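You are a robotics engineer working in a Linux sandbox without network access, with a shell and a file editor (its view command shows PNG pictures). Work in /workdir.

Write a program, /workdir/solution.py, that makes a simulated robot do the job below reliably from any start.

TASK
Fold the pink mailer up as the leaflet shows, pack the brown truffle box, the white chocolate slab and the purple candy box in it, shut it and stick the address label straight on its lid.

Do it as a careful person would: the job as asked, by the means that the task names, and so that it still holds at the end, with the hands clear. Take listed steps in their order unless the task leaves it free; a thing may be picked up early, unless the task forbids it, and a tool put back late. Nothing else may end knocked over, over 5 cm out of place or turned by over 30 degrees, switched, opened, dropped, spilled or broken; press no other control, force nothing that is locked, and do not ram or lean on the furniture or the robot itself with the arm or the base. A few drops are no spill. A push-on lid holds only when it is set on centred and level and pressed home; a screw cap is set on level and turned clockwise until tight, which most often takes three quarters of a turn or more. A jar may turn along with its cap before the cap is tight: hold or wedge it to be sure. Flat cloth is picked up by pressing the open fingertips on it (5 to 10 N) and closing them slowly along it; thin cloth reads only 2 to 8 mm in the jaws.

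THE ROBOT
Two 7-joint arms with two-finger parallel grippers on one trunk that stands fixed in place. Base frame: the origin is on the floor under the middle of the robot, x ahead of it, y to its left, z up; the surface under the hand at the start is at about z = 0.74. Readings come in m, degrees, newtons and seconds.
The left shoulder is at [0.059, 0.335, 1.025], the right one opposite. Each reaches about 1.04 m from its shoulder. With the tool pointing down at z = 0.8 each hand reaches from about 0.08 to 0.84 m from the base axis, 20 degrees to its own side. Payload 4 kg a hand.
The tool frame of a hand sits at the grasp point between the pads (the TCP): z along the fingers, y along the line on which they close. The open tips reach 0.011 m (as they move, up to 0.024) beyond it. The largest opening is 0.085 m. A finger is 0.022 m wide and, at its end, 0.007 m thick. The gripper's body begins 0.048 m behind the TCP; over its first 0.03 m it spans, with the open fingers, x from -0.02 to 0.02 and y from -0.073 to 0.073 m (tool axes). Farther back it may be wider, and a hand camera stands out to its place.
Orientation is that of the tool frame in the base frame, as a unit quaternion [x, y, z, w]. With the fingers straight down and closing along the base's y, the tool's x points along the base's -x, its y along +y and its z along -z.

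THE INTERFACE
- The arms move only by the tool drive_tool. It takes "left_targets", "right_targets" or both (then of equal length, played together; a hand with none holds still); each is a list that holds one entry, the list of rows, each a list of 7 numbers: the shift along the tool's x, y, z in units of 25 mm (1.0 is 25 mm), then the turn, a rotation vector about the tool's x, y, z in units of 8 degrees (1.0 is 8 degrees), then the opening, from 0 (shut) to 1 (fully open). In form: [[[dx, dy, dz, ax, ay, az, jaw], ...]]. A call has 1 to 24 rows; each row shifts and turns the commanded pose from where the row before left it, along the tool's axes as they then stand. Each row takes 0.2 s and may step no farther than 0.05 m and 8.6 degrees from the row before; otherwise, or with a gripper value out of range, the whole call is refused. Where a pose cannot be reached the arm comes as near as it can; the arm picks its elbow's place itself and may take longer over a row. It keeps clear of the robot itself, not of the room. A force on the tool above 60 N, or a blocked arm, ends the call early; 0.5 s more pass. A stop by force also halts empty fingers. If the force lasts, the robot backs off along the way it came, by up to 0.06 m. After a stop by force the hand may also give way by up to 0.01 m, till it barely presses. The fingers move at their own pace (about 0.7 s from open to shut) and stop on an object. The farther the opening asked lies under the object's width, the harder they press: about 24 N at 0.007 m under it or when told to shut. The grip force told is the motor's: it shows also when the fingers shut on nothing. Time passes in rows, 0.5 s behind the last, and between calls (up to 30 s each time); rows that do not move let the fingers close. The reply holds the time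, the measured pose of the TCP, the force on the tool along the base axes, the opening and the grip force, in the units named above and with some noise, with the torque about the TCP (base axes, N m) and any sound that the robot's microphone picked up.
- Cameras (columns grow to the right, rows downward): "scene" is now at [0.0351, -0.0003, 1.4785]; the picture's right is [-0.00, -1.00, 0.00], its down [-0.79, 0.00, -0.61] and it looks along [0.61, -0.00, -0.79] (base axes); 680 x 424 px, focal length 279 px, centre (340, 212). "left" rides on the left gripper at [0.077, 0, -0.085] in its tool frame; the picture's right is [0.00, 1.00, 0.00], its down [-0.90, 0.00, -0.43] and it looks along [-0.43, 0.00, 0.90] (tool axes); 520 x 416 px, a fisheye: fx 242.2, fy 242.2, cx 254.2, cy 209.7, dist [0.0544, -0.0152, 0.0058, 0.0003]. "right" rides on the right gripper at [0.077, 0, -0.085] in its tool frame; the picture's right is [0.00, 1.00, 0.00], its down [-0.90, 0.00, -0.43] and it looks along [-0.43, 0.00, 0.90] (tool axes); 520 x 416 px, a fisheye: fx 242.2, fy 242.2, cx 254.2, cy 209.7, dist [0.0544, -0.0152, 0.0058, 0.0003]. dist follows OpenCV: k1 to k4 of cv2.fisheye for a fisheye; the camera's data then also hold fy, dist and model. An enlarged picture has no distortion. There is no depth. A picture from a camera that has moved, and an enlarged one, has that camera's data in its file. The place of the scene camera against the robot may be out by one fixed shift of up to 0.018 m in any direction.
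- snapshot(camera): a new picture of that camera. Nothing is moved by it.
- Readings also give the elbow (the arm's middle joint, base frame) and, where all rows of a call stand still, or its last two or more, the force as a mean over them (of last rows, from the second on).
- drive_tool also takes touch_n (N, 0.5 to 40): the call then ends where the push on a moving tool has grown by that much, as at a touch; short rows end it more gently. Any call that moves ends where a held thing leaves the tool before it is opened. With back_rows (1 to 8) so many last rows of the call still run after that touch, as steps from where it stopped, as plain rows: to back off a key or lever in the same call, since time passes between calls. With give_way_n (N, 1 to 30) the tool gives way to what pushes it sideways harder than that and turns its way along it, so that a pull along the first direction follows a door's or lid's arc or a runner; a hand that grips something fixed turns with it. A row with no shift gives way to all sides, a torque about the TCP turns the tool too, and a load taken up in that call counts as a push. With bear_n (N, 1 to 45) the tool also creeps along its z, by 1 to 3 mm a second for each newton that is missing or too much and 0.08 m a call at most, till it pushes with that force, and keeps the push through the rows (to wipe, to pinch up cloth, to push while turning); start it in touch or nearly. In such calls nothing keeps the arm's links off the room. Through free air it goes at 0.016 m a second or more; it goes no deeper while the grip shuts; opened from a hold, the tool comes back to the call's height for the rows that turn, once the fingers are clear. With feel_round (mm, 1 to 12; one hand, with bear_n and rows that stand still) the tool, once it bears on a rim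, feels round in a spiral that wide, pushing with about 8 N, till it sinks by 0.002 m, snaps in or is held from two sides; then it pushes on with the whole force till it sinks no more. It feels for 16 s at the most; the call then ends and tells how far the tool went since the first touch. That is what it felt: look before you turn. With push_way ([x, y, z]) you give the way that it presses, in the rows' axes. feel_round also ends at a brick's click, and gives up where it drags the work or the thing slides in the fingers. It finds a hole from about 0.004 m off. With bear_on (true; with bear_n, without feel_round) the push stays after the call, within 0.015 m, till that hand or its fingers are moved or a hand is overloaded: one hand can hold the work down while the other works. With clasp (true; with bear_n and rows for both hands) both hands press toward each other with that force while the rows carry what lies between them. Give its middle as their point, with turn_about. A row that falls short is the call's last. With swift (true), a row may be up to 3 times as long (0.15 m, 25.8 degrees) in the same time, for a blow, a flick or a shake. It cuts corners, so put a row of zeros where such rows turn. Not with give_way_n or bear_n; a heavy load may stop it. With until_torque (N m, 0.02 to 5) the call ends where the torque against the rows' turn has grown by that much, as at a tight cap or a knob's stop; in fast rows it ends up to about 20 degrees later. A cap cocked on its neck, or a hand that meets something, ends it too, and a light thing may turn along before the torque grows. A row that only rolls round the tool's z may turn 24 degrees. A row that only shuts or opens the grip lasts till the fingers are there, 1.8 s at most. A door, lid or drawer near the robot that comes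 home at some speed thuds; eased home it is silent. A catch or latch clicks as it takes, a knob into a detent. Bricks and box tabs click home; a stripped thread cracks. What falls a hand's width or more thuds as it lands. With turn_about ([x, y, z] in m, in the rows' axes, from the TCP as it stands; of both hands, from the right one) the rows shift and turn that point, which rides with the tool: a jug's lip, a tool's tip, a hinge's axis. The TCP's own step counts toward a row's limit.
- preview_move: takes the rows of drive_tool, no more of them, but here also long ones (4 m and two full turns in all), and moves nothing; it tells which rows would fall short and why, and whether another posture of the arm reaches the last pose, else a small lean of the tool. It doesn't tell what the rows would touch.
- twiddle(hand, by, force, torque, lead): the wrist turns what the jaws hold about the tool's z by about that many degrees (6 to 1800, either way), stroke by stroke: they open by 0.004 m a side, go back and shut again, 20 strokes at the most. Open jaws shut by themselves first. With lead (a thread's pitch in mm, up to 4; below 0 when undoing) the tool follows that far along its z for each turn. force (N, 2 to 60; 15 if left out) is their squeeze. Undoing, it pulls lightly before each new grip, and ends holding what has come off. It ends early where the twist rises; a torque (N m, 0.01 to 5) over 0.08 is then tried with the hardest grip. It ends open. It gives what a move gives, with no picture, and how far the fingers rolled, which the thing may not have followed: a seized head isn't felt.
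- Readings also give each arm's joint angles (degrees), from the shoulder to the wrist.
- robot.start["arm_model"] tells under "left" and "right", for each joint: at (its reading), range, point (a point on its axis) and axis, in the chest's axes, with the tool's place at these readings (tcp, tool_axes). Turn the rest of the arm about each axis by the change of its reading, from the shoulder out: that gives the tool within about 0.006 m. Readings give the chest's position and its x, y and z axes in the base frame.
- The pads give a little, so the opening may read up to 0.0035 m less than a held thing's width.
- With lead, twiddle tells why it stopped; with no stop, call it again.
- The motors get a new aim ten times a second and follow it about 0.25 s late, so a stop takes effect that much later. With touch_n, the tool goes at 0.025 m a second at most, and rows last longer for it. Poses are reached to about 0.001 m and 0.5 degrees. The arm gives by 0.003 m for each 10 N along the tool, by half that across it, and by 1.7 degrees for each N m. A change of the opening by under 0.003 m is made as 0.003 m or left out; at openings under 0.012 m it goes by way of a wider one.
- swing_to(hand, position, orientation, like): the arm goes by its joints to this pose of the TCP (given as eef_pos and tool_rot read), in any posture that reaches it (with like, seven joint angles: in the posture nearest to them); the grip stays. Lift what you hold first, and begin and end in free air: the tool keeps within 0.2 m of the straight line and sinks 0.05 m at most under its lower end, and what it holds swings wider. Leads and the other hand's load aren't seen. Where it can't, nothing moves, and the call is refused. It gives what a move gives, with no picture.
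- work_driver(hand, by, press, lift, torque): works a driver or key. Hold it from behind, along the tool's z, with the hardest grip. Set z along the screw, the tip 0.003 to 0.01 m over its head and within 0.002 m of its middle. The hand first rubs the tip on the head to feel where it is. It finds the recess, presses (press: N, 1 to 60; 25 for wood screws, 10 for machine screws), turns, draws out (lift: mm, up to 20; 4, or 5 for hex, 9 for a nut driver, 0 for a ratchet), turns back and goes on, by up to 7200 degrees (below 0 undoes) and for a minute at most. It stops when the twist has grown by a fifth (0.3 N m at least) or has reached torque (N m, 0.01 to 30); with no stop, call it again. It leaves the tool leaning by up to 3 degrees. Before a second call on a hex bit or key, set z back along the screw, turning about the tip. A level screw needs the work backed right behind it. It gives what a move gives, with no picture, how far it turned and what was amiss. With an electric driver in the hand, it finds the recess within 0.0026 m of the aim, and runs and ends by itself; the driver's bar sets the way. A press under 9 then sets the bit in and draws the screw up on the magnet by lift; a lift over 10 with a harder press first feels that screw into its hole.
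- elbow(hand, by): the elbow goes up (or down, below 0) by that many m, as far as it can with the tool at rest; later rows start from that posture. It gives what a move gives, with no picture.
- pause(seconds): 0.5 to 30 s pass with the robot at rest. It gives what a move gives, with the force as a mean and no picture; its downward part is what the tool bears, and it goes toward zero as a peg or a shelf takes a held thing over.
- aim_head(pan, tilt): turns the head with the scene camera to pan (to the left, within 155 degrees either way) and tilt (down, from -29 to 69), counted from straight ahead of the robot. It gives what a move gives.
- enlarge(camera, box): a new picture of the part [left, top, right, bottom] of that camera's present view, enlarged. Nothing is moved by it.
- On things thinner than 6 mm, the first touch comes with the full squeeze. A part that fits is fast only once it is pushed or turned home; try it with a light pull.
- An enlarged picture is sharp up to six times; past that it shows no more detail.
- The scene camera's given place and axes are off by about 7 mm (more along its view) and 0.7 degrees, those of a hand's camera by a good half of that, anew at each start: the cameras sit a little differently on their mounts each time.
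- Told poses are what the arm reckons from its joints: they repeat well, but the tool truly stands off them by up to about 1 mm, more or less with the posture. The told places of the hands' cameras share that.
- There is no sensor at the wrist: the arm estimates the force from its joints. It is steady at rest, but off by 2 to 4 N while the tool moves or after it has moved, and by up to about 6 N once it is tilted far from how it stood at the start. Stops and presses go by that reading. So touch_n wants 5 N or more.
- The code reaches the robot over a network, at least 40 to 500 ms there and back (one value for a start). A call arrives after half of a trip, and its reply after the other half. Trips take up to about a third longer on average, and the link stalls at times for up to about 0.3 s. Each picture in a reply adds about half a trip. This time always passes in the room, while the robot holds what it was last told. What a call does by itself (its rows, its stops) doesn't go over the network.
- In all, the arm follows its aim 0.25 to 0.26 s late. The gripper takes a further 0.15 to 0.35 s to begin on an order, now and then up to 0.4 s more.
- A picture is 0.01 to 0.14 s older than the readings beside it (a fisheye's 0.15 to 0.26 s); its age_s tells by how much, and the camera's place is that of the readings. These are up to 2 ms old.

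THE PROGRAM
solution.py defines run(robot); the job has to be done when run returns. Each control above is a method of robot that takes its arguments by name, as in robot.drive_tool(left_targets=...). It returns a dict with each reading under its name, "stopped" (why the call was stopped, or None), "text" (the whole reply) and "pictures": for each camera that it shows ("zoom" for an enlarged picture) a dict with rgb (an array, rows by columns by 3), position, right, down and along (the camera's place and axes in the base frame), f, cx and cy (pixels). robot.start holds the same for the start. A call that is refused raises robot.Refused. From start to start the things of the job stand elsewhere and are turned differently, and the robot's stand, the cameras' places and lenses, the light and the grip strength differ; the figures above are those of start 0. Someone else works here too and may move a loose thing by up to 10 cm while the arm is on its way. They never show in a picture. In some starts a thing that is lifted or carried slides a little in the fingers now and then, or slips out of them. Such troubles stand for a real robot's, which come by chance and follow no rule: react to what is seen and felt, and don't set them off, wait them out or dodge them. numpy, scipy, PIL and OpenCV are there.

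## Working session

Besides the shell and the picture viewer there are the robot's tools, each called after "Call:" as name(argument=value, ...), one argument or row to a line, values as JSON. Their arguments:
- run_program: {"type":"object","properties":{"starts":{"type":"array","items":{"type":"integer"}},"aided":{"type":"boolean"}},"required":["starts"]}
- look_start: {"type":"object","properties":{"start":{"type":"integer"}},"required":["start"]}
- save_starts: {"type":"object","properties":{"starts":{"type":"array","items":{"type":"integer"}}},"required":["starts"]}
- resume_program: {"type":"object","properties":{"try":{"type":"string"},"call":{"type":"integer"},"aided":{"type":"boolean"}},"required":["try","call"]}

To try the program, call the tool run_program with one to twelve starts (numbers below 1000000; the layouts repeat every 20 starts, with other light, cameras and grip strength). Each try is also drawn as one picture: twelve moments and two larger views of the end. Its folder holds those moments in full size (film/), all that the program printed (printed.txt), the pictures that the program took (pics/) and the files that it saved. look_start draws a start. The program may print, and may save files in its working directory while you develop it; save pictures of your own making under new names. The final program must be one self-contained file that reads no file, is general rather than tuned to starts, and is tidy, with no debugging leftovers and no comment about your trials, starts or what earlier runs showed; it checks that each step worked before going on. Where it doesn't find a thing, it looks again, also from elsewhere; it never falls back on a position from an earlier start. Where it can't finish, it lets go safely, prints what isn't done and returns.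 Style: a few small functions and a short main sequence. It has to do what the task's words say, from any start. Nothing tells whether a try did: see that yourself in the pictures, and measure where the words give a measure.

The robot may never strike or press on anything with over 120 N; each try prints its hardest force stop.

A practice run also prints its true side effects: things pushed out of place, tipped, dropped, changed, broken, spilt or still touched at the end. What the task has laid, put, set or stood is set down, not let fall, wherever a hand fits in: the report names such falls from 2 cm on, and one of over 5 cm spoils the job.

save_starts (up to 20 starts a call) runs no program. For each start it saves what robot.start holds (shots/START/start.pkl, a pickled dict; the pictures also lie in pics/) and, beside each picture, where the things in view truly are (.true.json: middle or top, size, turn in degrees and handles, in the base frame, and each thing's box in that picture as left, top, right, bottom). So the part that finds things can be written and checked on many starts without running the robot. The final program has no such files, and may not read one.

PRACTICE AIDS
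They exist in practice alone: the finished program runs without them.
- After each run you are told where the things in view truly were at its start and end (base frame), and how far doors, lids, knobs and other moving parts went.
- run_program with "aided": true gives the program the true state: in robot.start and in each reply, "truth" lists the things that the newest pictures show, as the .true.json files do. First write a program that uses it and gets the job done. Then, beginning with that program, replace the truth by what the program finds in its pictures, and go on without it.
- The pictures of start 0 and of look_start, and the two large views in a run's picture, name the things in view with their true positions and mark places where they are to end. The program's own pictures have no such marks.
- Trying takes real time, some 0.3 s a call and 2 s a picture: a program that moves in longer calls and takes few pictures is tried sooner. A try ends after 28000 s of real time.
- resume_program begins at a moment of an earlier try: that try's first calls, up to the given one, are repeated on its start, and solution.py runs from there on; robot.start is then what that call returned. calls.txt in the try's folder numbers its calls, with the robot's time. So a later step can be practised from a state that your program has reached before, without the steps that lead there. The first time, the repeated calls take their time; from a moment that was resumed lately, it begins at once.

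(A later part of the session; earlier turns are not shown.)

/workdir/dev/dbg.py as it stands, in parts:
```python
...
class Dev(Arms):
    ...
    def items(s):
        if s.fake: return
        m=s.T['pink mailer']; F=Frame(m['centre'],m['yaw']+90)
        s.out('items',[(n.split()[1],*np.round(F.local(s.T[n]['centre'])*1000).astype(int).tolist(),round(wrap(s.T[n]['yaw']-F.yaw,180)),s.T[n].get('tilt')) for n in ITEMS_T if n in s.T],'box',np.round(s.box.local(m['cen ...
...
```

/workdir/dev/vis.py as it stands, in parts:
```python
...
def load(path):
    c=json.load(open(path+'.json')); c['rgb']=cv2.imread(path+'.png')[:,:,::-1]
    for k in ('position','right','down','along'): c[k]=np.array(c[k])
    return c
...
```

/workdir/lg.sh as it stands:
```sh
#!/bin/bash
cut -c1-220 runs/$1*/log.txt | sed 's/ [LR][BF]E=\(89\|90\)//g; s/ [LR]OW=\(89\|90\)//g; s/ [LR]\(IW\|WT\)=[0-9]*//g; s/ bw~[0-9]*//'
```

```bash
cd /workdir && cat dev/fake.py
```

```text
"""Offline stand-in for the robot: kinematics, clearances, time. usage: python3 dev/fake.py starts [-v]"""
import sys,pickle,inspect,importlib.util,numpy as np
sys.path.insert(0,'/workdir/dev')
from scipy.spatial.transform import Rotation as Rot
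import kin
from layouts import layout,ITEMS
V=lambda *a:np.array(a,float)
def rz(d): return Rot.from_euler('z',d,degrees=True).as_matrix()
def ry(d): return Rot.from_euler('y',d,degrees=True).as_matrix()
def ext(w): return float(np.interp(w,[0,.02,.034,.05,.065,.075,.085],[.024,.0238,.023,.0208,.0176,.0147,.011]))
_c={}
def hand_boxes(w):
    k=round(w,3)
    if k in _c: return _c[k]
    e=ext(w); f=w/0.085; B=[]
    def box(n,x0,x1,y0,y1,z0,z1): B.append((n,V((x0+x1)/2,(y0+y1)/2,(z0+z1)/2),np.eye(3),np.abs(V(x1-x0,y1-y0,z1-z0))/2))
    def link(hx,a,b,r):
        d=V(0,b[0]-a[0],b[1]-a[1]); L=np.linalg.norm(d); d/=L; x=V(1,0,0)
        B.append(('link',V(0,(a[0]+b[0])/2,(a[1]+b[1])/2),np.stack([x,np.cross(d,x),d],1),V(hx,r,L/2+r)))
    for s in (1,-1):
        box('tip',-.011,.011,s*w/2,s*(w/2+.0065),e-.0375,e); box('tip',-.008,.008,s*w/2,s*(w/2+.0125),e-.04,e-.007)
        box('knuckle',-.014,.014,s*(w/2+.002),s*(w/2+.028),e-.054,e-.04)
        k2=(s*(.056+.009*f**.6),-.063-.025*f)
        link(.014,(s*(w/2+.024),e-.049),k2,.0065); link(.019,(s*(w/2+.0075),e-.044),(s*.013,-.079),.006); link(.008,k2,(s*.031,-.085),.007)
    box('palm',-.02,.02,-.04,.04,-.1,-.065); box('palm',-.015,.015,-.022,.022,-.07,-.049)
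    for a in (0,45):
        B.append(('body',V(0,0,-.15),rz(a),V(.034,.034,.05))); B.append(('wrist',V(0,0,-.28),rz(a),V(.04,.04,.08)))
    box('block',-.056,-.03,-.016,.016,-.121,-.083); box('cam',.06,.097,-.014,.014,-.117,-.083); box('cam',.03,.07,-.006,.006,-.127,-.1); box('cam',.03,.078,-.046,.046,-.17,-.135)
    _c[k]=([b[0] for b in B],np.array([b[1] for b in B]),np.array([b[2] for b in B]),np.array([b[3] for b in B])); return _c[k]
_g=np.array([(x,y,z) for x in (-1,0,1) for y in (-1,0,1) for z in (-1,-.5,0,.5,1) if max(abs(x),abs(y),abs(z))==1],float)
def world(p,R,w):
    n,c,Q,s=hand_boxes(w); return n,p+c@R.T,R@Q,s
def pts(B): n,c,Q,s=B; return c[:,None]+np.einsum('bij,bpj->bpi',Q,_g[None]*s[:,None])
def dist(B,P):
    """distance of every box to the nearest of the points"""
    n,c,Q,s=B; d=np.abs(np.einsum('bpi,bij->bpj',P[None]-c[:,None],Q))-s[:,None]
    return (np.linalg.norm(np.maximum(d,0),axis=2)+np.minimum(d.max(2),0)).min(1)
def one(c,size,yaw): return ['x'],V(*c)[None],rz(yaw)[None],V(*size)[None]/2
def gap(A,B):
    PA=pts(A); d=np.minimum(dist(A,pts(B).reshape(-1,3)),[dist(B,p).min() for p in PA]) if len(B[0])==1 else dist(A,pts(B).reshape(-1,3))
    i=d.argmin(); return d[i],A[0][i]
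def poly_pts(poly,h=0.006):
    import cv2
    poly=np.array(poly,np.float32); lo,hi=poly.min(0),poly.max(0)
    P=[(x,y) for x in np.arange(lo[0],hi[0],0.011) for y in np.arange(lo[1],hi[1],0.011) if cv2.pointPolygonTest(poly,(float(x),float(y)),False)>0]
    for a,b in zip(poly,np.roll(poly,-1,0)):
        P+=list(np.linspace(a,b,int(np.linalg.norm(b-a)/h)+2))
    return np.c_[np.array(P),np.zeros(len(P))]
def rect(l,w): return [(0,-w),(l,-w),(l,w),(0,w)]
# name: parent, origin in parent, outward azimuth in parent, outline (x outward)
PAN={'FW':(None,(-.0565,0),180,rect(.0625,.09)),'BW':(None,(.0565,0),0,rect(.0635,.09)),'L':('BW',(.0635,0),0,rect(.109,.082)),'TF':('L',(.109,0),0,[(0,-.078),(.04,-.078),(.056,-.062),(.056,.062),(.04,.078),(0,.078)])}
for c,s in (('L',1),('R',-1)):
    ear=lambda k:[(0,k*.0025),(.05,k*.0025),(.05,k*.0445),(.028,k*.058),(0,k*.0595)]
    PAN[c+'FE']=('FW',(0,-s*.09),-90*s,ear(s)); PAN[c+'BE']=('BW',(0,s*.09),90*s,ear(-s))
    PAN[c+'LW']=('L',(0,s*.082),90*s,[(0,-s*.002),(.035,-s*.022),(.053,-s*.048),(.053,-s*.084),(0,-s*.102)])
    PAN[c+'OW']=(None,(0,s*.093),90*s,rect(.063,.0565)); PAN[c+'WT']=(c+'OW',(.063,0),0,rect(.007,.054)); PAN[c+'IW']=(c+'WT',(.007,0),0,rect(.062,.052))
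PP={k:poly_pts(v[3]) for k,v in PAN.items()}
def panels(origin,yaw,ang):
    T={None:(V(*origin)+(0,0,.0015),rz(yaw))}; out={}
    for k,(par,o,az,_) in PAN.items():
        p,R=T[par]; T[k]=(p+R@V(*o,0),R@rz(az)@ry(-ang.get(k,0))); out[k]=T[k][0]+PP[k]@T[k][1].T
    return out
class Refused(Exception): pass
class Fake:
    Refused=Refused; fake=True
    def __init__(s,n,verbose=False):
        s.start=pickle.load(open(f'/workdir/shots/{n%20}/start.pkl','rb')); s.T=layout(n%20); s.start['truth']=list(s.T.values()); s.v=verbose; s.n=n
        s.t=0; s.q={}; s.p={}; s.R={}; s.w={}; s.warn={}; s.pan={}; s.calls=0; s.off=set(); s.log=[]
        for h in ('left','right'):
            s.q[h]=V(*s.start[h+'_joint angles']); s.p[h]=V(*s.start[h+'_eef_pos']); s.R[h]=Rot.from_quat(s.start[h+'_tool_rot']).as_matrix(); s.w[h]=0.085
        s.obs={k:one(s.T[k]['centre'],np.maximum(s.T[k]['size'],.002),s.T[k]['yaw']) for k in (*ITEMS,'label feeder','address label')}
        b=s.T['parcel board']['centre']; s.obs['leaflet']=one((b[0]+.29,b[1]-.03,.89),(.04,.36,.3),0)
    def expect(s,box,ang,skip=()):
        s.pan={k:v for k,v in panels(box.origin,box.yaw,ang).items() if k not in skip}
    def slide(s,places,shape):
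        sh=np.array(shape)
        for k,B in s.obs.items():
            if k in s.off or k=='address label': continue
            P=pts(B).reshape(-1,3)
            for p in places:
                l=p.local(P)[:,None,:2]; s.flag(s.where(),'card-'+k,np.maximum(sh[:,:2]-l,l-sh[:,2:]).max(2).min()*1000,6)
    def where(s):
        f=[x for x in inspect.stack(0) if x.filename.endswith('solution.py') and x.function not in ('move','go','fly','grip','note','<listcomp>','run','<dictcomp>','<lambda>','expect_none','sweep','fold_box')]
        return '/'.join(f'{x.function}:{x.lineno}' for x in f[::-1][-2:]) or 'top:%d'%([x.lineno for x in inspect.stack(0) if x.function in ('run','fold_box')]+[0])[0]
    def flag(s,w,key,val,lim):
        if val<lim: s.warn[w,key]=min(val,s.warn.get((w,key),9e9))
    def reply(s):
        r=dict(stopped=None,text='',clock=s.t,truth=list(s.T.values()),pictures={})
        for h in s.p:
            r.update({h+'_eef_pos':s.p[h].copy(),h+'_tool_rot':Rot.from_matrix(s.R[h]).as_quat(),h+'_contact_force':[0,0,20],h+'_moment':[0,0,0],h+'_gripper_width':max(s.w[h],.0095 if 'take_side' in s.where() else .04 if '_item' in s.where() else .003),h+'_joint angles':s.q[h].copy()})
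        return r
    def pause(s,seconds): s.t+=seconds+.2; return s.reply()
    def snapshot(s,camera): r=s.reply(); r['pictures']={camera:s.start['pictures'][camera]}; s.t+=.3; return r
    def enlarge(s,camera,box): return s.reply()
    def swing_to(s,hand,position,orientation,like):
        s.p[hand]=V(*position); s.R[hand]=Rot.from_quat(orientation).as_matrix(); s.q[hand],e=kin.ik(hand,s.p[hand],s.R[hand],like); s.t+=3; s.flag(s.where(),'swing IK',-e*1000,-2); return s.reply()
    def aim_head(s,pan,tilt): return s.reply()
    def check(s,w,hands):
        W={h:world(s.p[h],s.R[h],s.w[h]) for h in s.p}
        if np.linalg.norm(s.p['left']-s.p['right'])<.45:
            d,n=gap(W['left'],W['right']); d2,n2=gap(W['right'],W['left']); s.flag(w,f'hands {n}/{n2}',min(d,d2)*1000,8)
        J={h:kin.fk(h,s.q[h])[2] for h in s.p}
        seg=lambda h:np.vstack([np.linspace(J[h][3],J[h][5],8),np.linspace(J[h][5],J[h][6],4)])
        s.flag(w,'arms',np.linalg.norm(seg('left')[:,None]-seg('right')[None],axis=2).min()*1000,135)
        for h in hands:
            q=s.q[h]; lo,hi=np.array(kin.AM[h]['range']).T; m=np.minimum(q-lo,hi-q)
            s.flag(w,f'{h} j{m.argmin()+1} margin',m.min(),4); s.flag(w,f'{h} j2',q[1],8); s.flag(w,f'{h} j4',q[3],20)
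            s.flag(w,f'{h} elbow z',J[h][3][2]*1000,900)
            P=pts(W[h]); z=P[:,:,2].min(1); body=[i for i,n in enumerate(W[h][0]) if n!='tip']
            s.flag(w,f'{h} low',(z[body].min()-.751)*1000,3)
            for k,B in s.obs.items():
                if k not in s.off and np.linalg.norm(B[1][0]-s.p[h])<.4:
                    d,n=gap(W[h],B); s.flag(w,f'{h} {n}-{k}',d*1000,10)
            for k,Pp in s.pan.items():
                if np.linalg.norm(Pp.mean(0)-s.p[h])<.3:
                    d=dist(W[h],Pp)-.0015
                    if np.ptp(Pp[:,2])<.001 and Pp[0,2]<.752: d=d+9*np.array([n=='tip' for n in W[h][0]])
                    i=d.argmin(); s.flag(w,f'{h} {W[h][0][i]}-{k}',d[i]*1000,2.5)
    def drive_tool(s,left_targets=None,right_targets=None,swift=False,touch_n=None,**o):
        T={h:t[0] for h,t in (('left',left_targets),('right',right_targets)) if t}; w=s.where(); s.calls+=1
        n=len(next(iter(T.values()))); assert 1<=n<=24 and all(len(t)==n for t in T.values())
        for i in range(n):
            dt=.2; moved=[]
            for h,t in T.items():
                r=V(*t[i]); d=r[:3]*.025; a=r[3:6]*8; k=3 if swift else 1
                assert np.linalg.norm(d)<=.05*k+1e-9 and np.linalg.norm(a)<=8.6*k and 0<=r[6]<=1,(w,r)
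                if np.abs(r[:6]).max()<1e-9:
                    if abs(r[6]*.085-s.w[h])>1e-4 and n==1: dt=.9
                    if abs(r[6]*.085-s.w[h])<1e-4: continue
                moved.append(h)
                s.p[h]=s.p[h]+s.R[h]@d; s.R[h]=s.R[h]@Rot.from_rotvec(a,degrees=True).as_matrix(); s.w[h]=r[6]*.085
                q,e=kin.ik(h,s.p[h],s.R[h],s.q[h],it=25); s.flag(w,f'{h} IK',-e*1000,-2)
                dt=max(dt,np.abs(q-s.q[h]).max()/60); s.q[h]=q
                if touch_n: dt=max(dt,np.linalg.norm(d)/.025)
            s.t+=dt
            if moved: s.check(w,moved)
        s.t+=.7; s.log.append((w,s.t,{h:s.q[h].round().astype(int).tolist() for h in T}))
        if s.v: print(s.calls,'%.0f'%s.t,*s.log[-1][::2])
        return s.reply()
def go(n,verbose=False,path='/workdir/solution.py'):
    import io,contextlib
    sp=importlib.util.spec_from_file_location('solution',path); m=importlib.util.module_from_spec(sp); sp.loader.exec_module(m)
    r=Fake(n,verbose)
    with contextlib.redirect_stdout(sys.stdout if verbose else io.StringIO()): m.run(r)
    return r
def _job(n):
    r=go(n,'-v' in sys.argv); return n,r.t,r.warn
if __name__=='__main__':
    import multiprocessing as mp
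    starts=range(20) if sys.argv[1]=='all' else [int(x) for x in sys.argv[1].split(',')]
    with mp.Pool(2) as pool: res=pool.map(_job,starts,1) if len(starts)>1 else [_job(starts[0])]
    print('time',[int(t) for n,t,w in res]); A={}
    import re
    for n,t,w in res:
        bad=0
        for (wh,k),v in w.items():
            A.setdefault((wh if '-l' in sys.argv else re.sub(r':\d+','',wh),k),{}).setdefault(n,[]).append((v,wh))
            bad+='IK' in k and v<-60 or 'j2' in k and v<-20
            if bad>1: break
    for (w,k),l in list(A.items())[:40]:
        o=sorted((min(v),n) for n,v in l.items())
        print(o[0][0][1],'|',k,'%.0f'%o[0][0][0],[n for v,n in o] if len(l)<len(res) else 'ALL')
```

```bash
cd /workdir && ls runs/040_start11 runs/037_start3 && python3 - <<'E'
import pickle,cv2,numpy as np
ims=[]
for s in (11,19,4,18):
    row=[]
    for t in ('wide','blank','turned'):
        d=pickle.load(open(f'runs/040_start{s}/view_{t}.pkl','rb')); row.append(d['pic']['rgb'])
    ims.append(np.hstack(row))
cv2.imwrite('pics/a.png',np.vstack(ims)[:,:,::-1])
print({k:v for k,v in d['pic'].items() if k!='rgb'})
for k,v in d['T'].items(): print(k,{a:b for a,b in v.items() if a!='name'})
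E
```

```text
runs/037_start3:
aims.txt
calls.txt
film
film.png
joints.txt
log.txt
pics
printed.txt
solution.py
view_blank.pkl
view_eared.pkl
view_feeder.pkl
view_items.pkl
view_scene.pkl
view_turned.pkl
view_wide.pkl

runs/040_start11:
aims.txt
calls.txt
film
film.png
joints.txt
log.txt
pics
printed.txt
solution.py
view_blank.pkl
view_held0.pkl
view_held1.pkl
view_held2.pkl
view_item0.pkl
view_item1.pkl
view_item2.pkl
view_open.pkl
view_packed.pkl
view_scene.pkl
view_turned.pkl
view_wide.pkl
{'position': array([0.5902, 0.0235, 1.075 ]), 'right': array([-0.0033, -1.    , -0.0026]), 'down': array([-0.9025,  0.0019,  0.4306]), 'along': array([-0.4306,  0.0038, -0.9025]), 'f': 242.2, 'cx': 254.2, 'cy': 209.7, 'fy': 242.2, 'dist': array([ 0.0544, -0.0152,  0.0058,  0.0003]), 'model': 'fisheye', 'age_s': 0.201}
pink mailer {'centre': [0.511, -0.076, 0.749], 'size': [0.186, 0.113, 0.003], 'yaw': 1.0, 'tilt': 0, 'foot_top_z': [0.748, 0.751]}
brown truffle box {'centre': [0.588, 0.259, 0.757], 'size': [0.09, 0.04, 0.019], 'yaw': -90.0, 'tilt': 0, 'foot_top_z': [0.748, 0.767]}
pink mailer inside {'top': [0.511, -0.072, 0.751], 'size': [0.142, 0.086], 'yaw': 1.0}
white chocolate slab {'centre': [0.55, 0.359, 0.756], 'size': [0.085, 0.04, 0.016], 'yaw': -143.0, 'tilt': 0, 'foot_top_z': [0.748, 0.764]}
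purple candy box {'centre': [0.652, 0.23, 0.757], 'size': [0.06, 0.042, 0.019], 'yaw': 101.0, 'tilt': 0, 'foot_top_z': [0.748, 0.767]}
address label {'centre': [0.463, -0.34, 0.824], 'size': [0.07, 0.05, 0.0], 'yaw': -90.0, 'tilt': 0, 'foot_top_z': [0.823, 0.824]}
pink mailer right outer wall {'centre': [0.636, -0.074, 0.75], 'moves': 'turns', 'axis': [0.01, -1.0, 0.0], 'pivot': [0.604, -0.075, 0.749], 'now': 0.0, 'shut_open': [90.0, 0.0]}
pink mailer right back ear {'centre': [0.625, 0.012, 0.75], 'handles': [[0.644, 0.009, 0.75]], 'moves': 'turns', 'axis': [0.01, -1.0, 0.0], 'pivot': [0.6, 0.014, 0.749], 'now': 0.2, 'shut_open': [90.0, 0.0]}
pink mailer back wall {'centre': [0.51, 0.012, 0.749], 'moves': 'turns', 'axis': [1.0, 0.01, 0.0], 'pivot': [0.51, -0.019, 0.749], 'now': 0.0, 'shut_open': [90.0, 0.0]}
pink mailer right wall top {'centre': [0.671, -0.074, 0.75], 'moves': 'turns', 'axis': [0.01, -1.0, 0.0], 'pivot': [0.667, -0.074, 0.75], 'now': -0.0, 'shut_open': [90.0, 0.0]}
parcel board {'centre': [0.51, -0.02, 0.744], 'size': [0.8, 0.46, 0.008], 'yaw': -90.0, 'tilt': 0, 'foot_top_z': [0.74, 0.748]}
pink mailer right inner wall {'centre': [0.705, -0.073, 0.75], 'handles': [[0.729, -0.073, 0.75]], 'moves': 'turns', 'axis': [0.01, -1.0, 0.0], 'pivot': [0.674, -0.074, 0.75], 'now': -0.0, 'shut_open': [90.0, 0.0]}
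pink mailer right front ear {'centre': [0.627, -0.148, 0.775], 'handles': [[0.647, -0.145, 0.771]], 'moves': 'turns', 'axis': [0.01, -0.56, 0.83], 'pivot': [0.602, -0.149, 0.776], 'now': 0.0, 'shut_open': [90.0, 0.0]}
pink mailer front wall {'centre': [0.512, -0.15, 0.775], 'moves': 'turns', 'axis': [-1.0, -0.01, 0.0], 'pivot': [0.512, -0.132, 0.749], 'now': 56.3, 'shut_open': [90.0, 0.0]}
pink mailer right lid wing {'centre': [0.614, 0.1, 0.75], 'handles': [[0.637, 0.112, 0.75]], 'moves': 'turns', 'axis': [0.01, -1.0, 0.0], 'pivot': [0.591, 0.098, 0.75], 'now': 0.2, 'shut_open': [90.0, 0.0]}
pink mailer lid {'centre': [0.509, 0.099, 0.75], 'moves': 'turns', 'axis': [1.0, 0.01, 0.0], 'pivot': [0.509, 0.044, 0.749], 'now': 0.3, 'shut_open': [90.0, 0.0]}
red checked napkin {'centre': [0.693, 0.513, 0.76], 'corners': [[0.588, 0.537, 0.741], [0.654, 0.434, 0.741], [0.81, 0.497, 0.749], [0.804, 0.583, 0.741]], 'top_z': 0.804, 'own_corners': [[0.588, 0.537, 0.741], [0.643, 0.462, 0.741], [0.654, 0.434, 0.741], [0.804, 0.583, 0.741]], 'lies_open': 0.26}
label feeder {'centre': [0.521, -0.34, 0.785], 'size': [0.12, 0.118, 0.075], 'yaw': -90.0, 'tilt': 0, 'foot_top_z': [0.748, 0.823]}
pink t-shirt {'centre': [0.666, -0.579, 0.772], 'corners': [[0.567, -0.649, 0.744], [0.615, -0.68, 0.744], [0.784, -0.531, 0.748], [0.71, -0.48, 0.742]], 'top_z': 0.851, 'own_corners': [[0.671, -0.658, 0.741], [0.662, -0.586, 0.741], [0.764, -0.529, 0.741], [0.589, -0.633, 0.741]], 'lies_open': 0.2, 'neck': [0.688, -0.495, 0.745]}
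pink mailer left inner wall {'centre': [0.415, 0.174, 0.749], 'handles': [[0.415, 0.198, 0.749]], 'moves': 'turns', 'axis': [1.0, 0.0, 0.0], 'pivot': [0.415, 0.143, 0.749], 'now': -0.0, 'shut_open': [90.0, 0.0]}
pink mailer left wall top {'centre': [0.415, 0.14, 0.749], 'moves': 'turns', 'axis': [1.0, 0.0, 0.0], 'pivot': [0.415, 0.136, 0.749], 'now': -0.0, 'shut_open': [90.0, 0.0]}
pink mailer left back ear {'centre': [0.395, 0.009, 0.75], 'handles': [[0.376, 0.005, 0.75]], 'moves': 'turns', 'axis': [-0.01, 1.0, 0.0], 'pivot': [0.42, 0.012, 0.749], 'now': 0.1, 'shut_open': [90.0, 0.0]}
pink mailer left lid wing {'centre': [0.403, 0.097, 0.75], 'handles': [[0.381, 0.108, 0.75]], 'moves': 'turns', 'axis': [-0.01, 1.0, 0.0], 'pivot': [0.427, 0.096, 0.75], 'now': 0.0, 'shut_open': [90.0, 0.0]}
pink mailer tuck flap {'centre': [0.508, 0.181, 0.75], 'handles': [[0.507, 0.201, 0.75]], 'moves': 'turns', 'axis': [1.0, 0.01, 0.0], 'pivot': [0.508, 0.153, 0.75], 'now': -0.0, 'shut_open': [90.0, 0.0]}
pink mailer left outer wall {'centre': [0.386, -0.078, 0.75], 'moves': 'turns', 'axis': [-0.01, 1.0, 0.0], 'pivot': [0.418, -0.077, 0.749], 'now': 0.0, 'shut_open': [90.0, 0.0]}
pink mailer left front ear {'centre': [0.397, -0.151, 0.775], 'handles': [[0.378, -0.149, 0.771]], 'moves': 'turns', 'axis': [-0.01, 0.56, -0.83], 'pivot': [0.422, -0.152, 0.776], 'now': 0.0, 'shut_open': [90.0, 0.0]}
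```

View /workdir/pics/a.png

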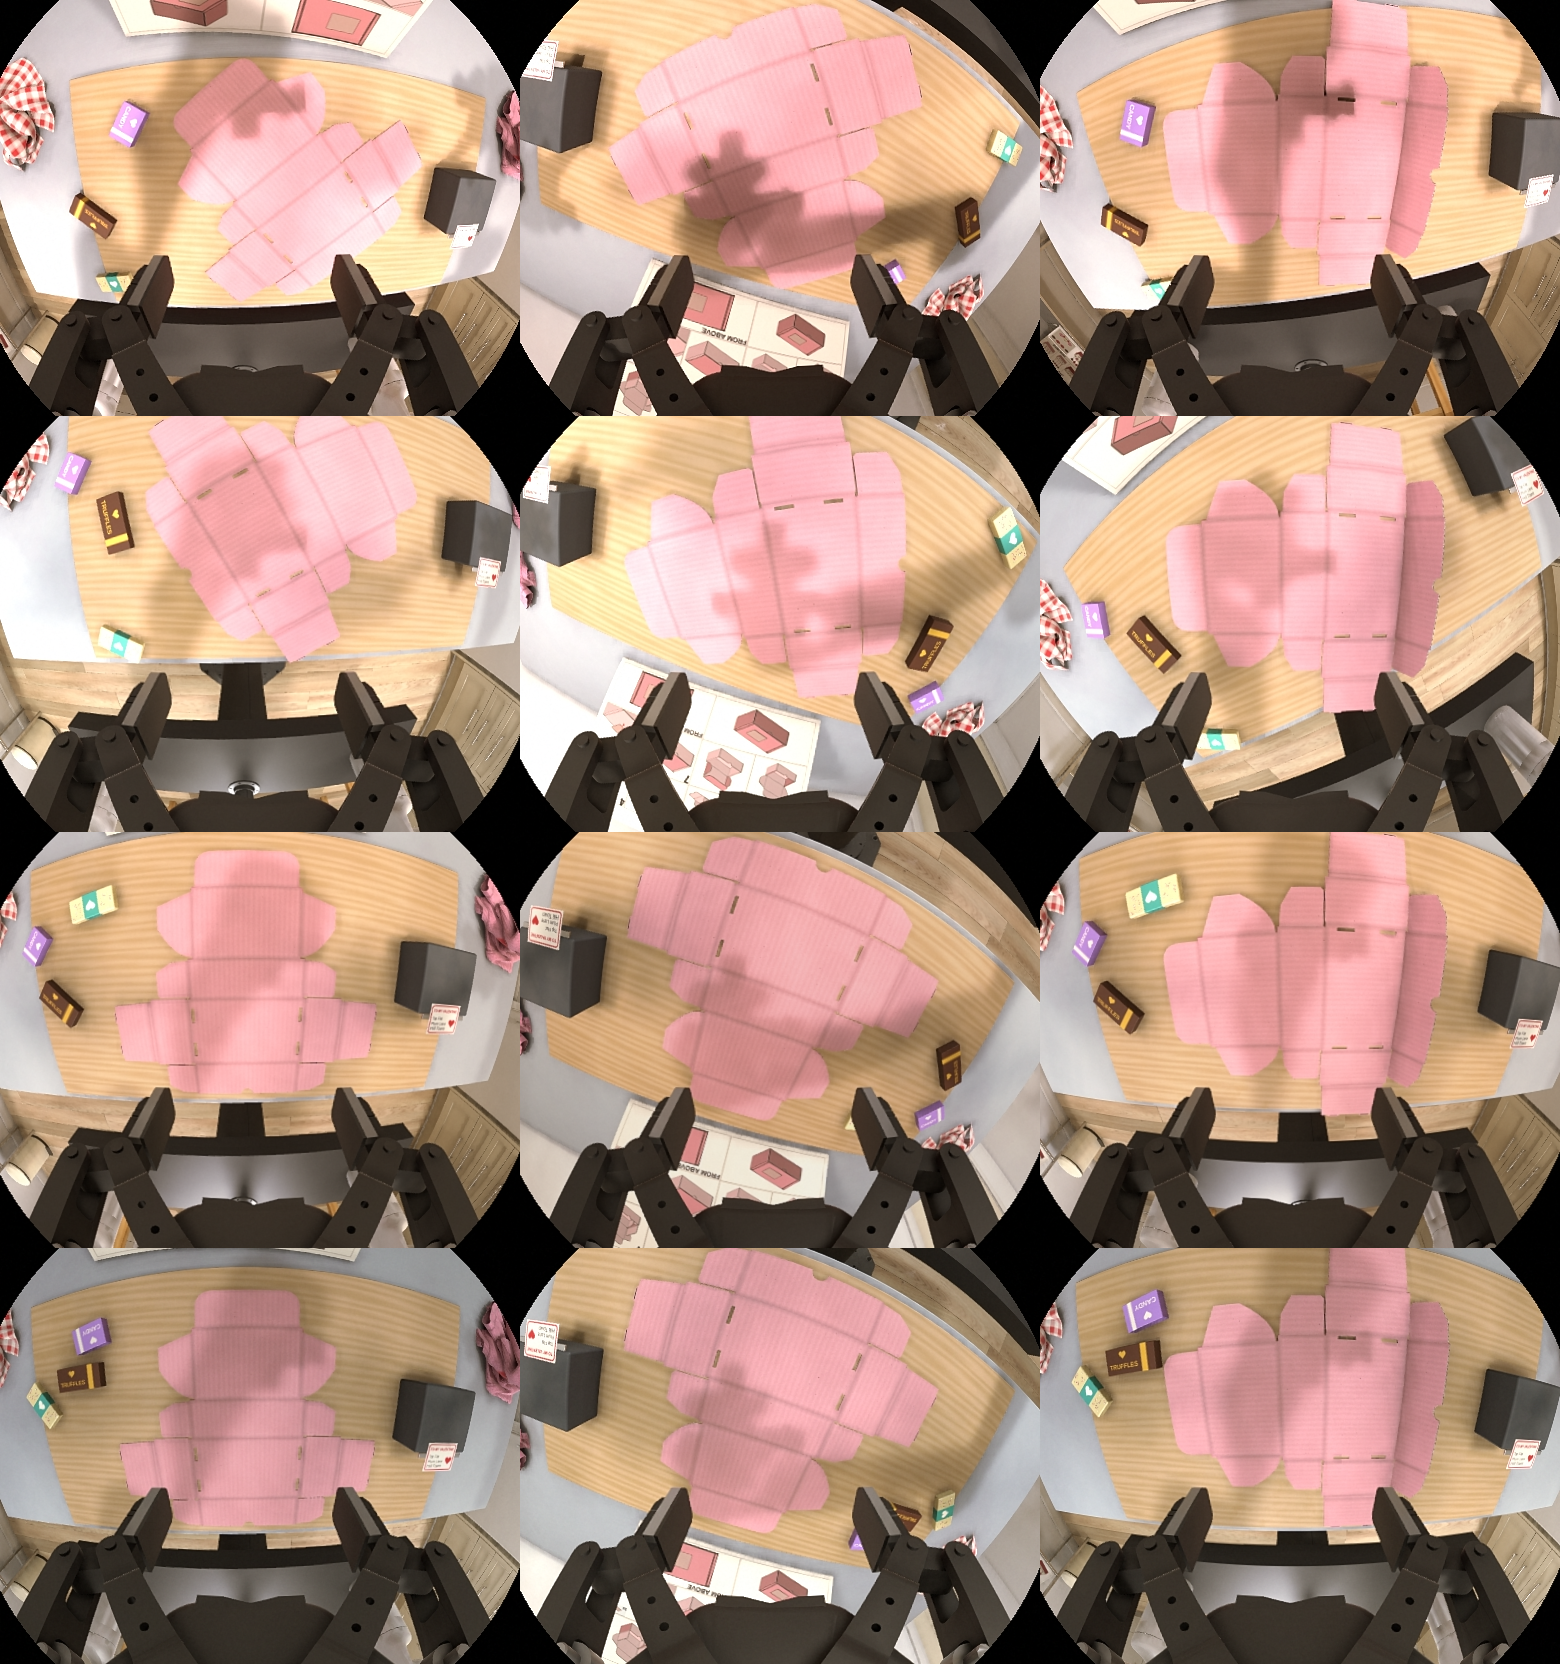

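```bash
cd /workdir && cut -c1-200 runs/040_start19/log.txt | sed 's/ [LR][BF]E=\(89\|90\)//g; s/ bw~[0-9]*//' | head -90
```

```text
lift     t28 l -72,28,45 F-12,-2,8 w52.1 r 20,26,10 F3,-8,30 w0.0 | d0,0,1 y0 BW=0 FW=46
pinch    t33 l -65,28,36 F1,3,3 w2.8 r 20,26,10 F3,-8,30 w0.0 | d0,0,1 y0 BW=0 FW=75
way [(0.584, -0.041, -48), (0.54, -0.16, 60)]
turned   t44 l 91,-176,97 F-0,-1,-1 w30.1 | d79,-102,1 y119 BW=-0 FW=58
lift     t53 l 239,49,41 F10,-2,5 w51.5 r -15,150,7 F-5,6,37 w0.0 | d-1,0,2 y0 BW=-0 FW=58 TF=47
pinch    t56 l 242,51,22 F-2,-2,1 w2.8 r -14,149,7 F-4,5,36 w0.0 | d-1,-1,2 y0 FW=58 L=3 TF=44
swing    t61 l 25,52,200 F1,-1,-1 w2.8 r -14,149,7 F-3,5,36 w0.0 | d-1,0,9 y0 BW=95 FW=58 LOW=-6 LWT=6 L=6
rest1    t68 l 225,51,96 F1,-2,-0 w0.0 r -13,149,7 F-2,4,35 w0.0 | d-1,-1,2 y-1 BW=44 FW=58 TF=11
peak     t72 l 15,51,31 F14,10,26 w0.0 r -13,148,7 F-1,3,35 w0.0 | d-2,-1,1 y-1 BW=145 FW=57 LBE=-15
held     t78 l 9,50,18 F6,6,21 w0.0 r -13,148,7 F-1,3,35 w0.0 | d-2,-1,1 y-1 BW=162 FW=51 LBE=-76
rest     t81 l 135,52,81 F0,-1,-1 w0.0 r -13,148,7 F-1,3,35 w0.0 | d-2,-1,2 y-1 BW=93 LBE=-37 TF=11
pinch    t90 r -74,-49,35 F1,-1,1 w2.8 | d1,-1,1 y0 BW=90 FW=62 RBE=-37
way [(0.532, -0.145, 47), (0.5, -0.125, 3)]
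carried  t94 r -72,62,40 F-2,-5,22 w3.1 | d0,43,1 y-54 BW=83 FW=89 RBE=-37
ear      t101 l 39,52,21 F0,1,-0 w0.0 | d0,0,2 y-1 BW=80 FW=89 LBE=165
ear      t110 l -30,57,20 F2,-0,1 w0.0 | d0,0,2 y-1 BW=80 FW=89 LFE=158
eared    t114 l -0,149,51 F1,-0,-0 w0.0 | d0,0,2 y-1 FW=89 LFE=88
lift     t119 l -20,179,48 F-3,13,12 w51.5 r -58,-47,40 F2,-5,22 w3.1 | d0,0,1 y0 FW=89 LFE=88 LIW=44 LWT=5
pinch    t123 l -20,181,27 F2,-4,0 w2.8 r -58,-47,40 F2,-5,22 w3.1 | d0,0,2 y0 BW=80 FW=89 LFE=88 LIW=35 LOW=4 LWT=8
up       t128 l -20,134,91 F-1,-1,-1 w30.1 | d0,0,1 y0 FW=89 LFE=88 LIW=17 LOW=54
outer    t135 l -20,122,68 F1,-0,0 w49.9 | d0,0,1 y0 FW=89 LIW=20 LOW=87
down     t138 l -20,77,16 F-1,0,4 w35.3 | d0,0,1 y0 BW=81 FW=89 LIW=94 LOW=89 LWT=58
squeeze  t141 l -20,90,22 F-1,2,-6 w9.3 | d0,0,2 y0 tilt1 BW=81 FW=89 LIW=121 LOW=90 LWT=58
palm     t148 l 30,90,19 F-6,5,48 w9.6 | d0,0,1 y0 BW=82 FW=89 LIW=114 LOW=90 LWT=66
palm     t151 l 30,90,17 F-8,6,45 w9.6 | d0,1,1 y0 BW=82 FW=89 LIW=105 LOW=90 LWT=75
palm     t154 l 30,90,18 F-7,7,48 w10.5 | d0,1,1 y0 BW=83 FW=89 LIW=109 LOW=90 LWT=70
NOTE t157 heard: click, click []
palm     t157 l 30,90,17 F-7,6,45 w9.6 | d0,1,1 y0 BW=83 FW=89 LIW=98 LOW=90 LWT=82
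astride  t161 l -26,91,27 F-1,2,0 w9.6 r -57,-46,39 F1,-3,22 w2.8 | d0,1,1 y0 BW=88 FW=89 LIW=97 LOW=90 LWT=84
way [(0.502, -0.081, 0), (0.5, -0.035, -3)]
carried  t168 l -15,180,27 F-2,-3,16 w9.6 r -40,-180,130 F2,0,0 w0.0 | d2,87,2 y-6 BW=88 FW=89 LIW=97 LOW=90 LWT=83
ear      t174 r 39,-53,20 F-2,-2,0 w0.0 | d-0,1,2 y0 tilt1 BW=88 FW=89 LIW=97 LOW=90 LWT=83 RBE=168
ear      t184 r -29,-57,19 F2,-1,-1 w0.0 | d1,1,2 y0 FW=89 LIW=97 LOW=90 LWT=83 RBE=92 RFE=157
eared    t188 r 1,-150,50 F1,-1,-1 w0.0 | d1,1,2 y0 LIW=97 LOW=90 LWT=83 RBE=92 RFE=88
lift     t194 l -26,93,27 F-2,-0,17 w9.6 r -19,-178,46 F-1,-12,8 w52.1 | d-0,3,1 y0 FW=89 LIW=97 LOW=90 LWT=83 RFE=88 RIW=38 RWT=9
pinch    t198 l -26,92,27 F-2,-1,16 w9.6 r -20,-181,27 F0,7,-0 w3.1 | d-1,2,1 y0 FW=89 LIW=97 LOW=90 LWT=83 RFE=88 RIW=35 RWT=10
up       t204 r -20,-134,90 F-0,2,-0 w30.1 | d-0,2,2 y0 FW=89 LIW=97 LOW=90 LWT=84 RIW=16 ROW=52
outer    t210 r -20,-122,67 F-0,-1,-2 w49.6 | d0,0,2 y0 LIW=97 LOW=90 LWT=83 RBE=92 RIW=16 ROW=88
down     t214 r -20,-79,15 F-1,3,1 w34.7 | d0,0,2 y0 LIW=97 LOW=90 LWT=83 RBE=91 RIW=55 ROW=90 RWT=99
squeeze  t216 r -19,-90,22 F-1,-1,-2 w9.3 | d0,0,1 y0 LIW=97 LOW=90 LWT=84 RIW=109 ROW=90 RWT=71
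NOTE t222 heard: click, click []
palm     t222 r 30,-89,16 F-9,-8,51 w11.2 | d0,-1,1 y0 LIW=97 LOW=90 LWT=84 RIW=86 ROW=90 RWT=94
end      t235 l -40,179,130 F1,-2,1 w0.0 r 51,-279,222 F1,2,-2 w0.0 | d0,1,1 y0 FW=89 LIW=97 LOW=90 LWT=82 TF=11
open     t238 l 16,2,184 F-1,0,-0 w85.3 r 50,-279,222 F1,1,-2 w0.0 | d0,1,1 y0 BW=89 FW=89 LIW=97 LWT=82 RIW=89 RWT=90 TF=11
took     t243 l 150,302,6 F-1,-2,0 w40.0 | d0,1,1 y0 LIW=97 LOW=90 LWT=82 RWT=90 TF=11
set      t250 l 5,-19,13 F-1,0,8 w40.0 | d0,0,1 y0 BW=89 FW=89 LIW=97 LOW=90 RIW=89 ROW=90 RWT=90
items [('truffle', 4, -56, 11, -1, 0), ('chocolate', -54, 328, 7, 63, 0), ('candy', 246, 380, 8, -31, 0)] box [0. 0. 1.] 0.0
took     t264 l -54,327,7 F-2,-2,1 w39.1 | d0,0,1 y0 LIW=97 LOW=90 LWT=82 RWT=90 TF=11
set      t272 l 6,17,10 F-1,-0,2 w39.1 | d0,0,1 y0 BW=89 FW=89 LIW=97 LOW=90 LWT=82 RIW=89 ROW=90
items [('truffle', 4, -56, 11, -1, 0), ('chocolate', 9, 56, 10, -6, 0), ('candy', 246, 380, 8, -31, 0)] box [0. 0. 1.] 0.0
took     t286 | d0,0,1 y0 RIW=89 ROW=90 RWT=90 TF=11
set      t295 l 5,-0,9 F-0,-0,2 w41.8 | d0,0,1 y0 BW=89 FW=89 LIW=97 LOW=90 RIW=89 ROW=90 RWT=90
items [('truffle', 4, -58, 11, -1, 0), ('chocolate', 9, 57, 10, -6, 0), ('candy', 5, 0, 11, 0, 0)] box [0. 0. 1.] 0.0
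packed   t301 l 16,3,185 F-0,-2,0 w84.9 r 50,-280,222 F4,2,1 w0.0 | d0,0,1 y0 BW=89 FW=89 LIW=97 LWT=82 RIW=89 RWT=90 TF=11
items [('truffle', 4, -58, 11, -1, 0), ('chocolate', 9, 57, 10, -6, 0), ('candy', 5, 0, 11, 0, 0)] box [0. 0. 1.] 0.0
```

```bash
cd /workdir && for s in 11 4 18; do echo == $s; grep -E "^(turned|swing|rest |pinch|carried|eared|lift|up|outer|squeeze|palm|astride|end|open)" runs/040_start$s/log.txt | sed 's/.*\(t[0-9]*\) .*| /\1 /; s/ [A-Z]*=-*[0-9]*//g; s/ bw~[0-9]*//' | paste -sd' ' ; done; python3 - <<'E'
import pickle,cv2,numpy as np
ims=[]
for s in (11,19,4,18):
    row=[]
    for t in ('open','item1','held1'):
        d=pickle.load(open(f'runs/040_start{s}/view_{t}.pkl','rb')); row.append(d['pic']['rgb'])
    ims.append(np.hstack(row))
cv2.imwrite('pics/a.png',np.vstack(ims)[:,:,::-1])
E
```

```text
== 11
t31 d0,0,1 y0 t36 d1,1,1 y0 t46 d33,-32,1 y39 t57 d-3,0,2 y0-0 t61 d-2,-0,2 y0 t68 d-1,-0,2 y0 t89 d-3,-2,2 y-1 t99 d1,0,1 y0 t103 d18,26,1 y-74 t127 d0,0,1 y0 t133 d0,0,2 y0 t137 d0,0,1 y0 t143 d0,0,1 y-1 t150 d1,-0,1 y0 t156 d1,-0,2 y0 t164 d1,-0,1 y0 t168 d1,-0,2 y0 t175 d7,118,2 y-6 t196 d1,1,1 y0 t202 d-0,3,1 y0 t206 d-0,1,1 y0 t212 d0,0,2 y0 t218 d0,0,2 y0 tilt1 t225 d0,0,1 y0 t231 d0,0,1 y0 t247 d1,3,1 y0 t249 d1,3,1 y0
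== 4
t32 d0,0,1 y0 t37 d1,0,1 y0 t48 d78,-46,1 y91 t61 d-3,0,2 y-1 t65 d-2,-1,2 y-1 t70 d-0,-1,4 y0 tilt1 t91 d-2,-2,2 y-1 t102 d1,2,1 y0 t107 d45,91,1 y-86 t129 d-1,1,1 y-1 t136 d0,0,1 y0 t140 d0,0,2 y0 t146 d0,0,1 y0 t153 d0,0,1 y0 t159 d1,-0,2 y0 t166 d1,-0,1 y0 t173 d1,-0,2 y0 t179 d3,83,2 y-6 t202 d-0,1,2 y0 t208 d1,3,1 y0 t212 d1,3,1 y0 t218 d1,3,2 y0 t225 d0,0,2 y0 t232 d0,-1,2 y0 t238 d1,-1,1 y0 t254 d0,3,1 y0 t257 d0,3,1 y0
== 18
t28 d0,0,1 y0 t32 d0,0,1 y0 t42 d96,-56,1 y91 t52 d-2,0,2 y-1 t55 d-1,-1,2 y-1 t60 d-0,-1,2 y0 tilt1 t80 d-1,-3,2 y-1 t90 d1,0,1 y0 t94 d51,59,1 y-86 t114 d0,0,1 y-1 t120 d0,0,2 y0 t123 d0,1,2 y0 t129 d0,1,1 y0 t136 d0,0,1 y0 t142 d0,0,1 y0 t148 d0,0,1 y0 t151 d0,0,1 y0 t157 d0,1,2 y0 t163 d1,88,2 y-6 t183 d-0,1,2 y0 t188 d-0,3,1 y0 t192 d-0,2,1 y0 t198 d-0,1,2 y0 t204 d1,0,2 y0 t210 d1,-1,2 y0 tilt1 t215 d1,-1,1 y0 t228 d0,1,1 y0 t230 d0,1,1 y0
```

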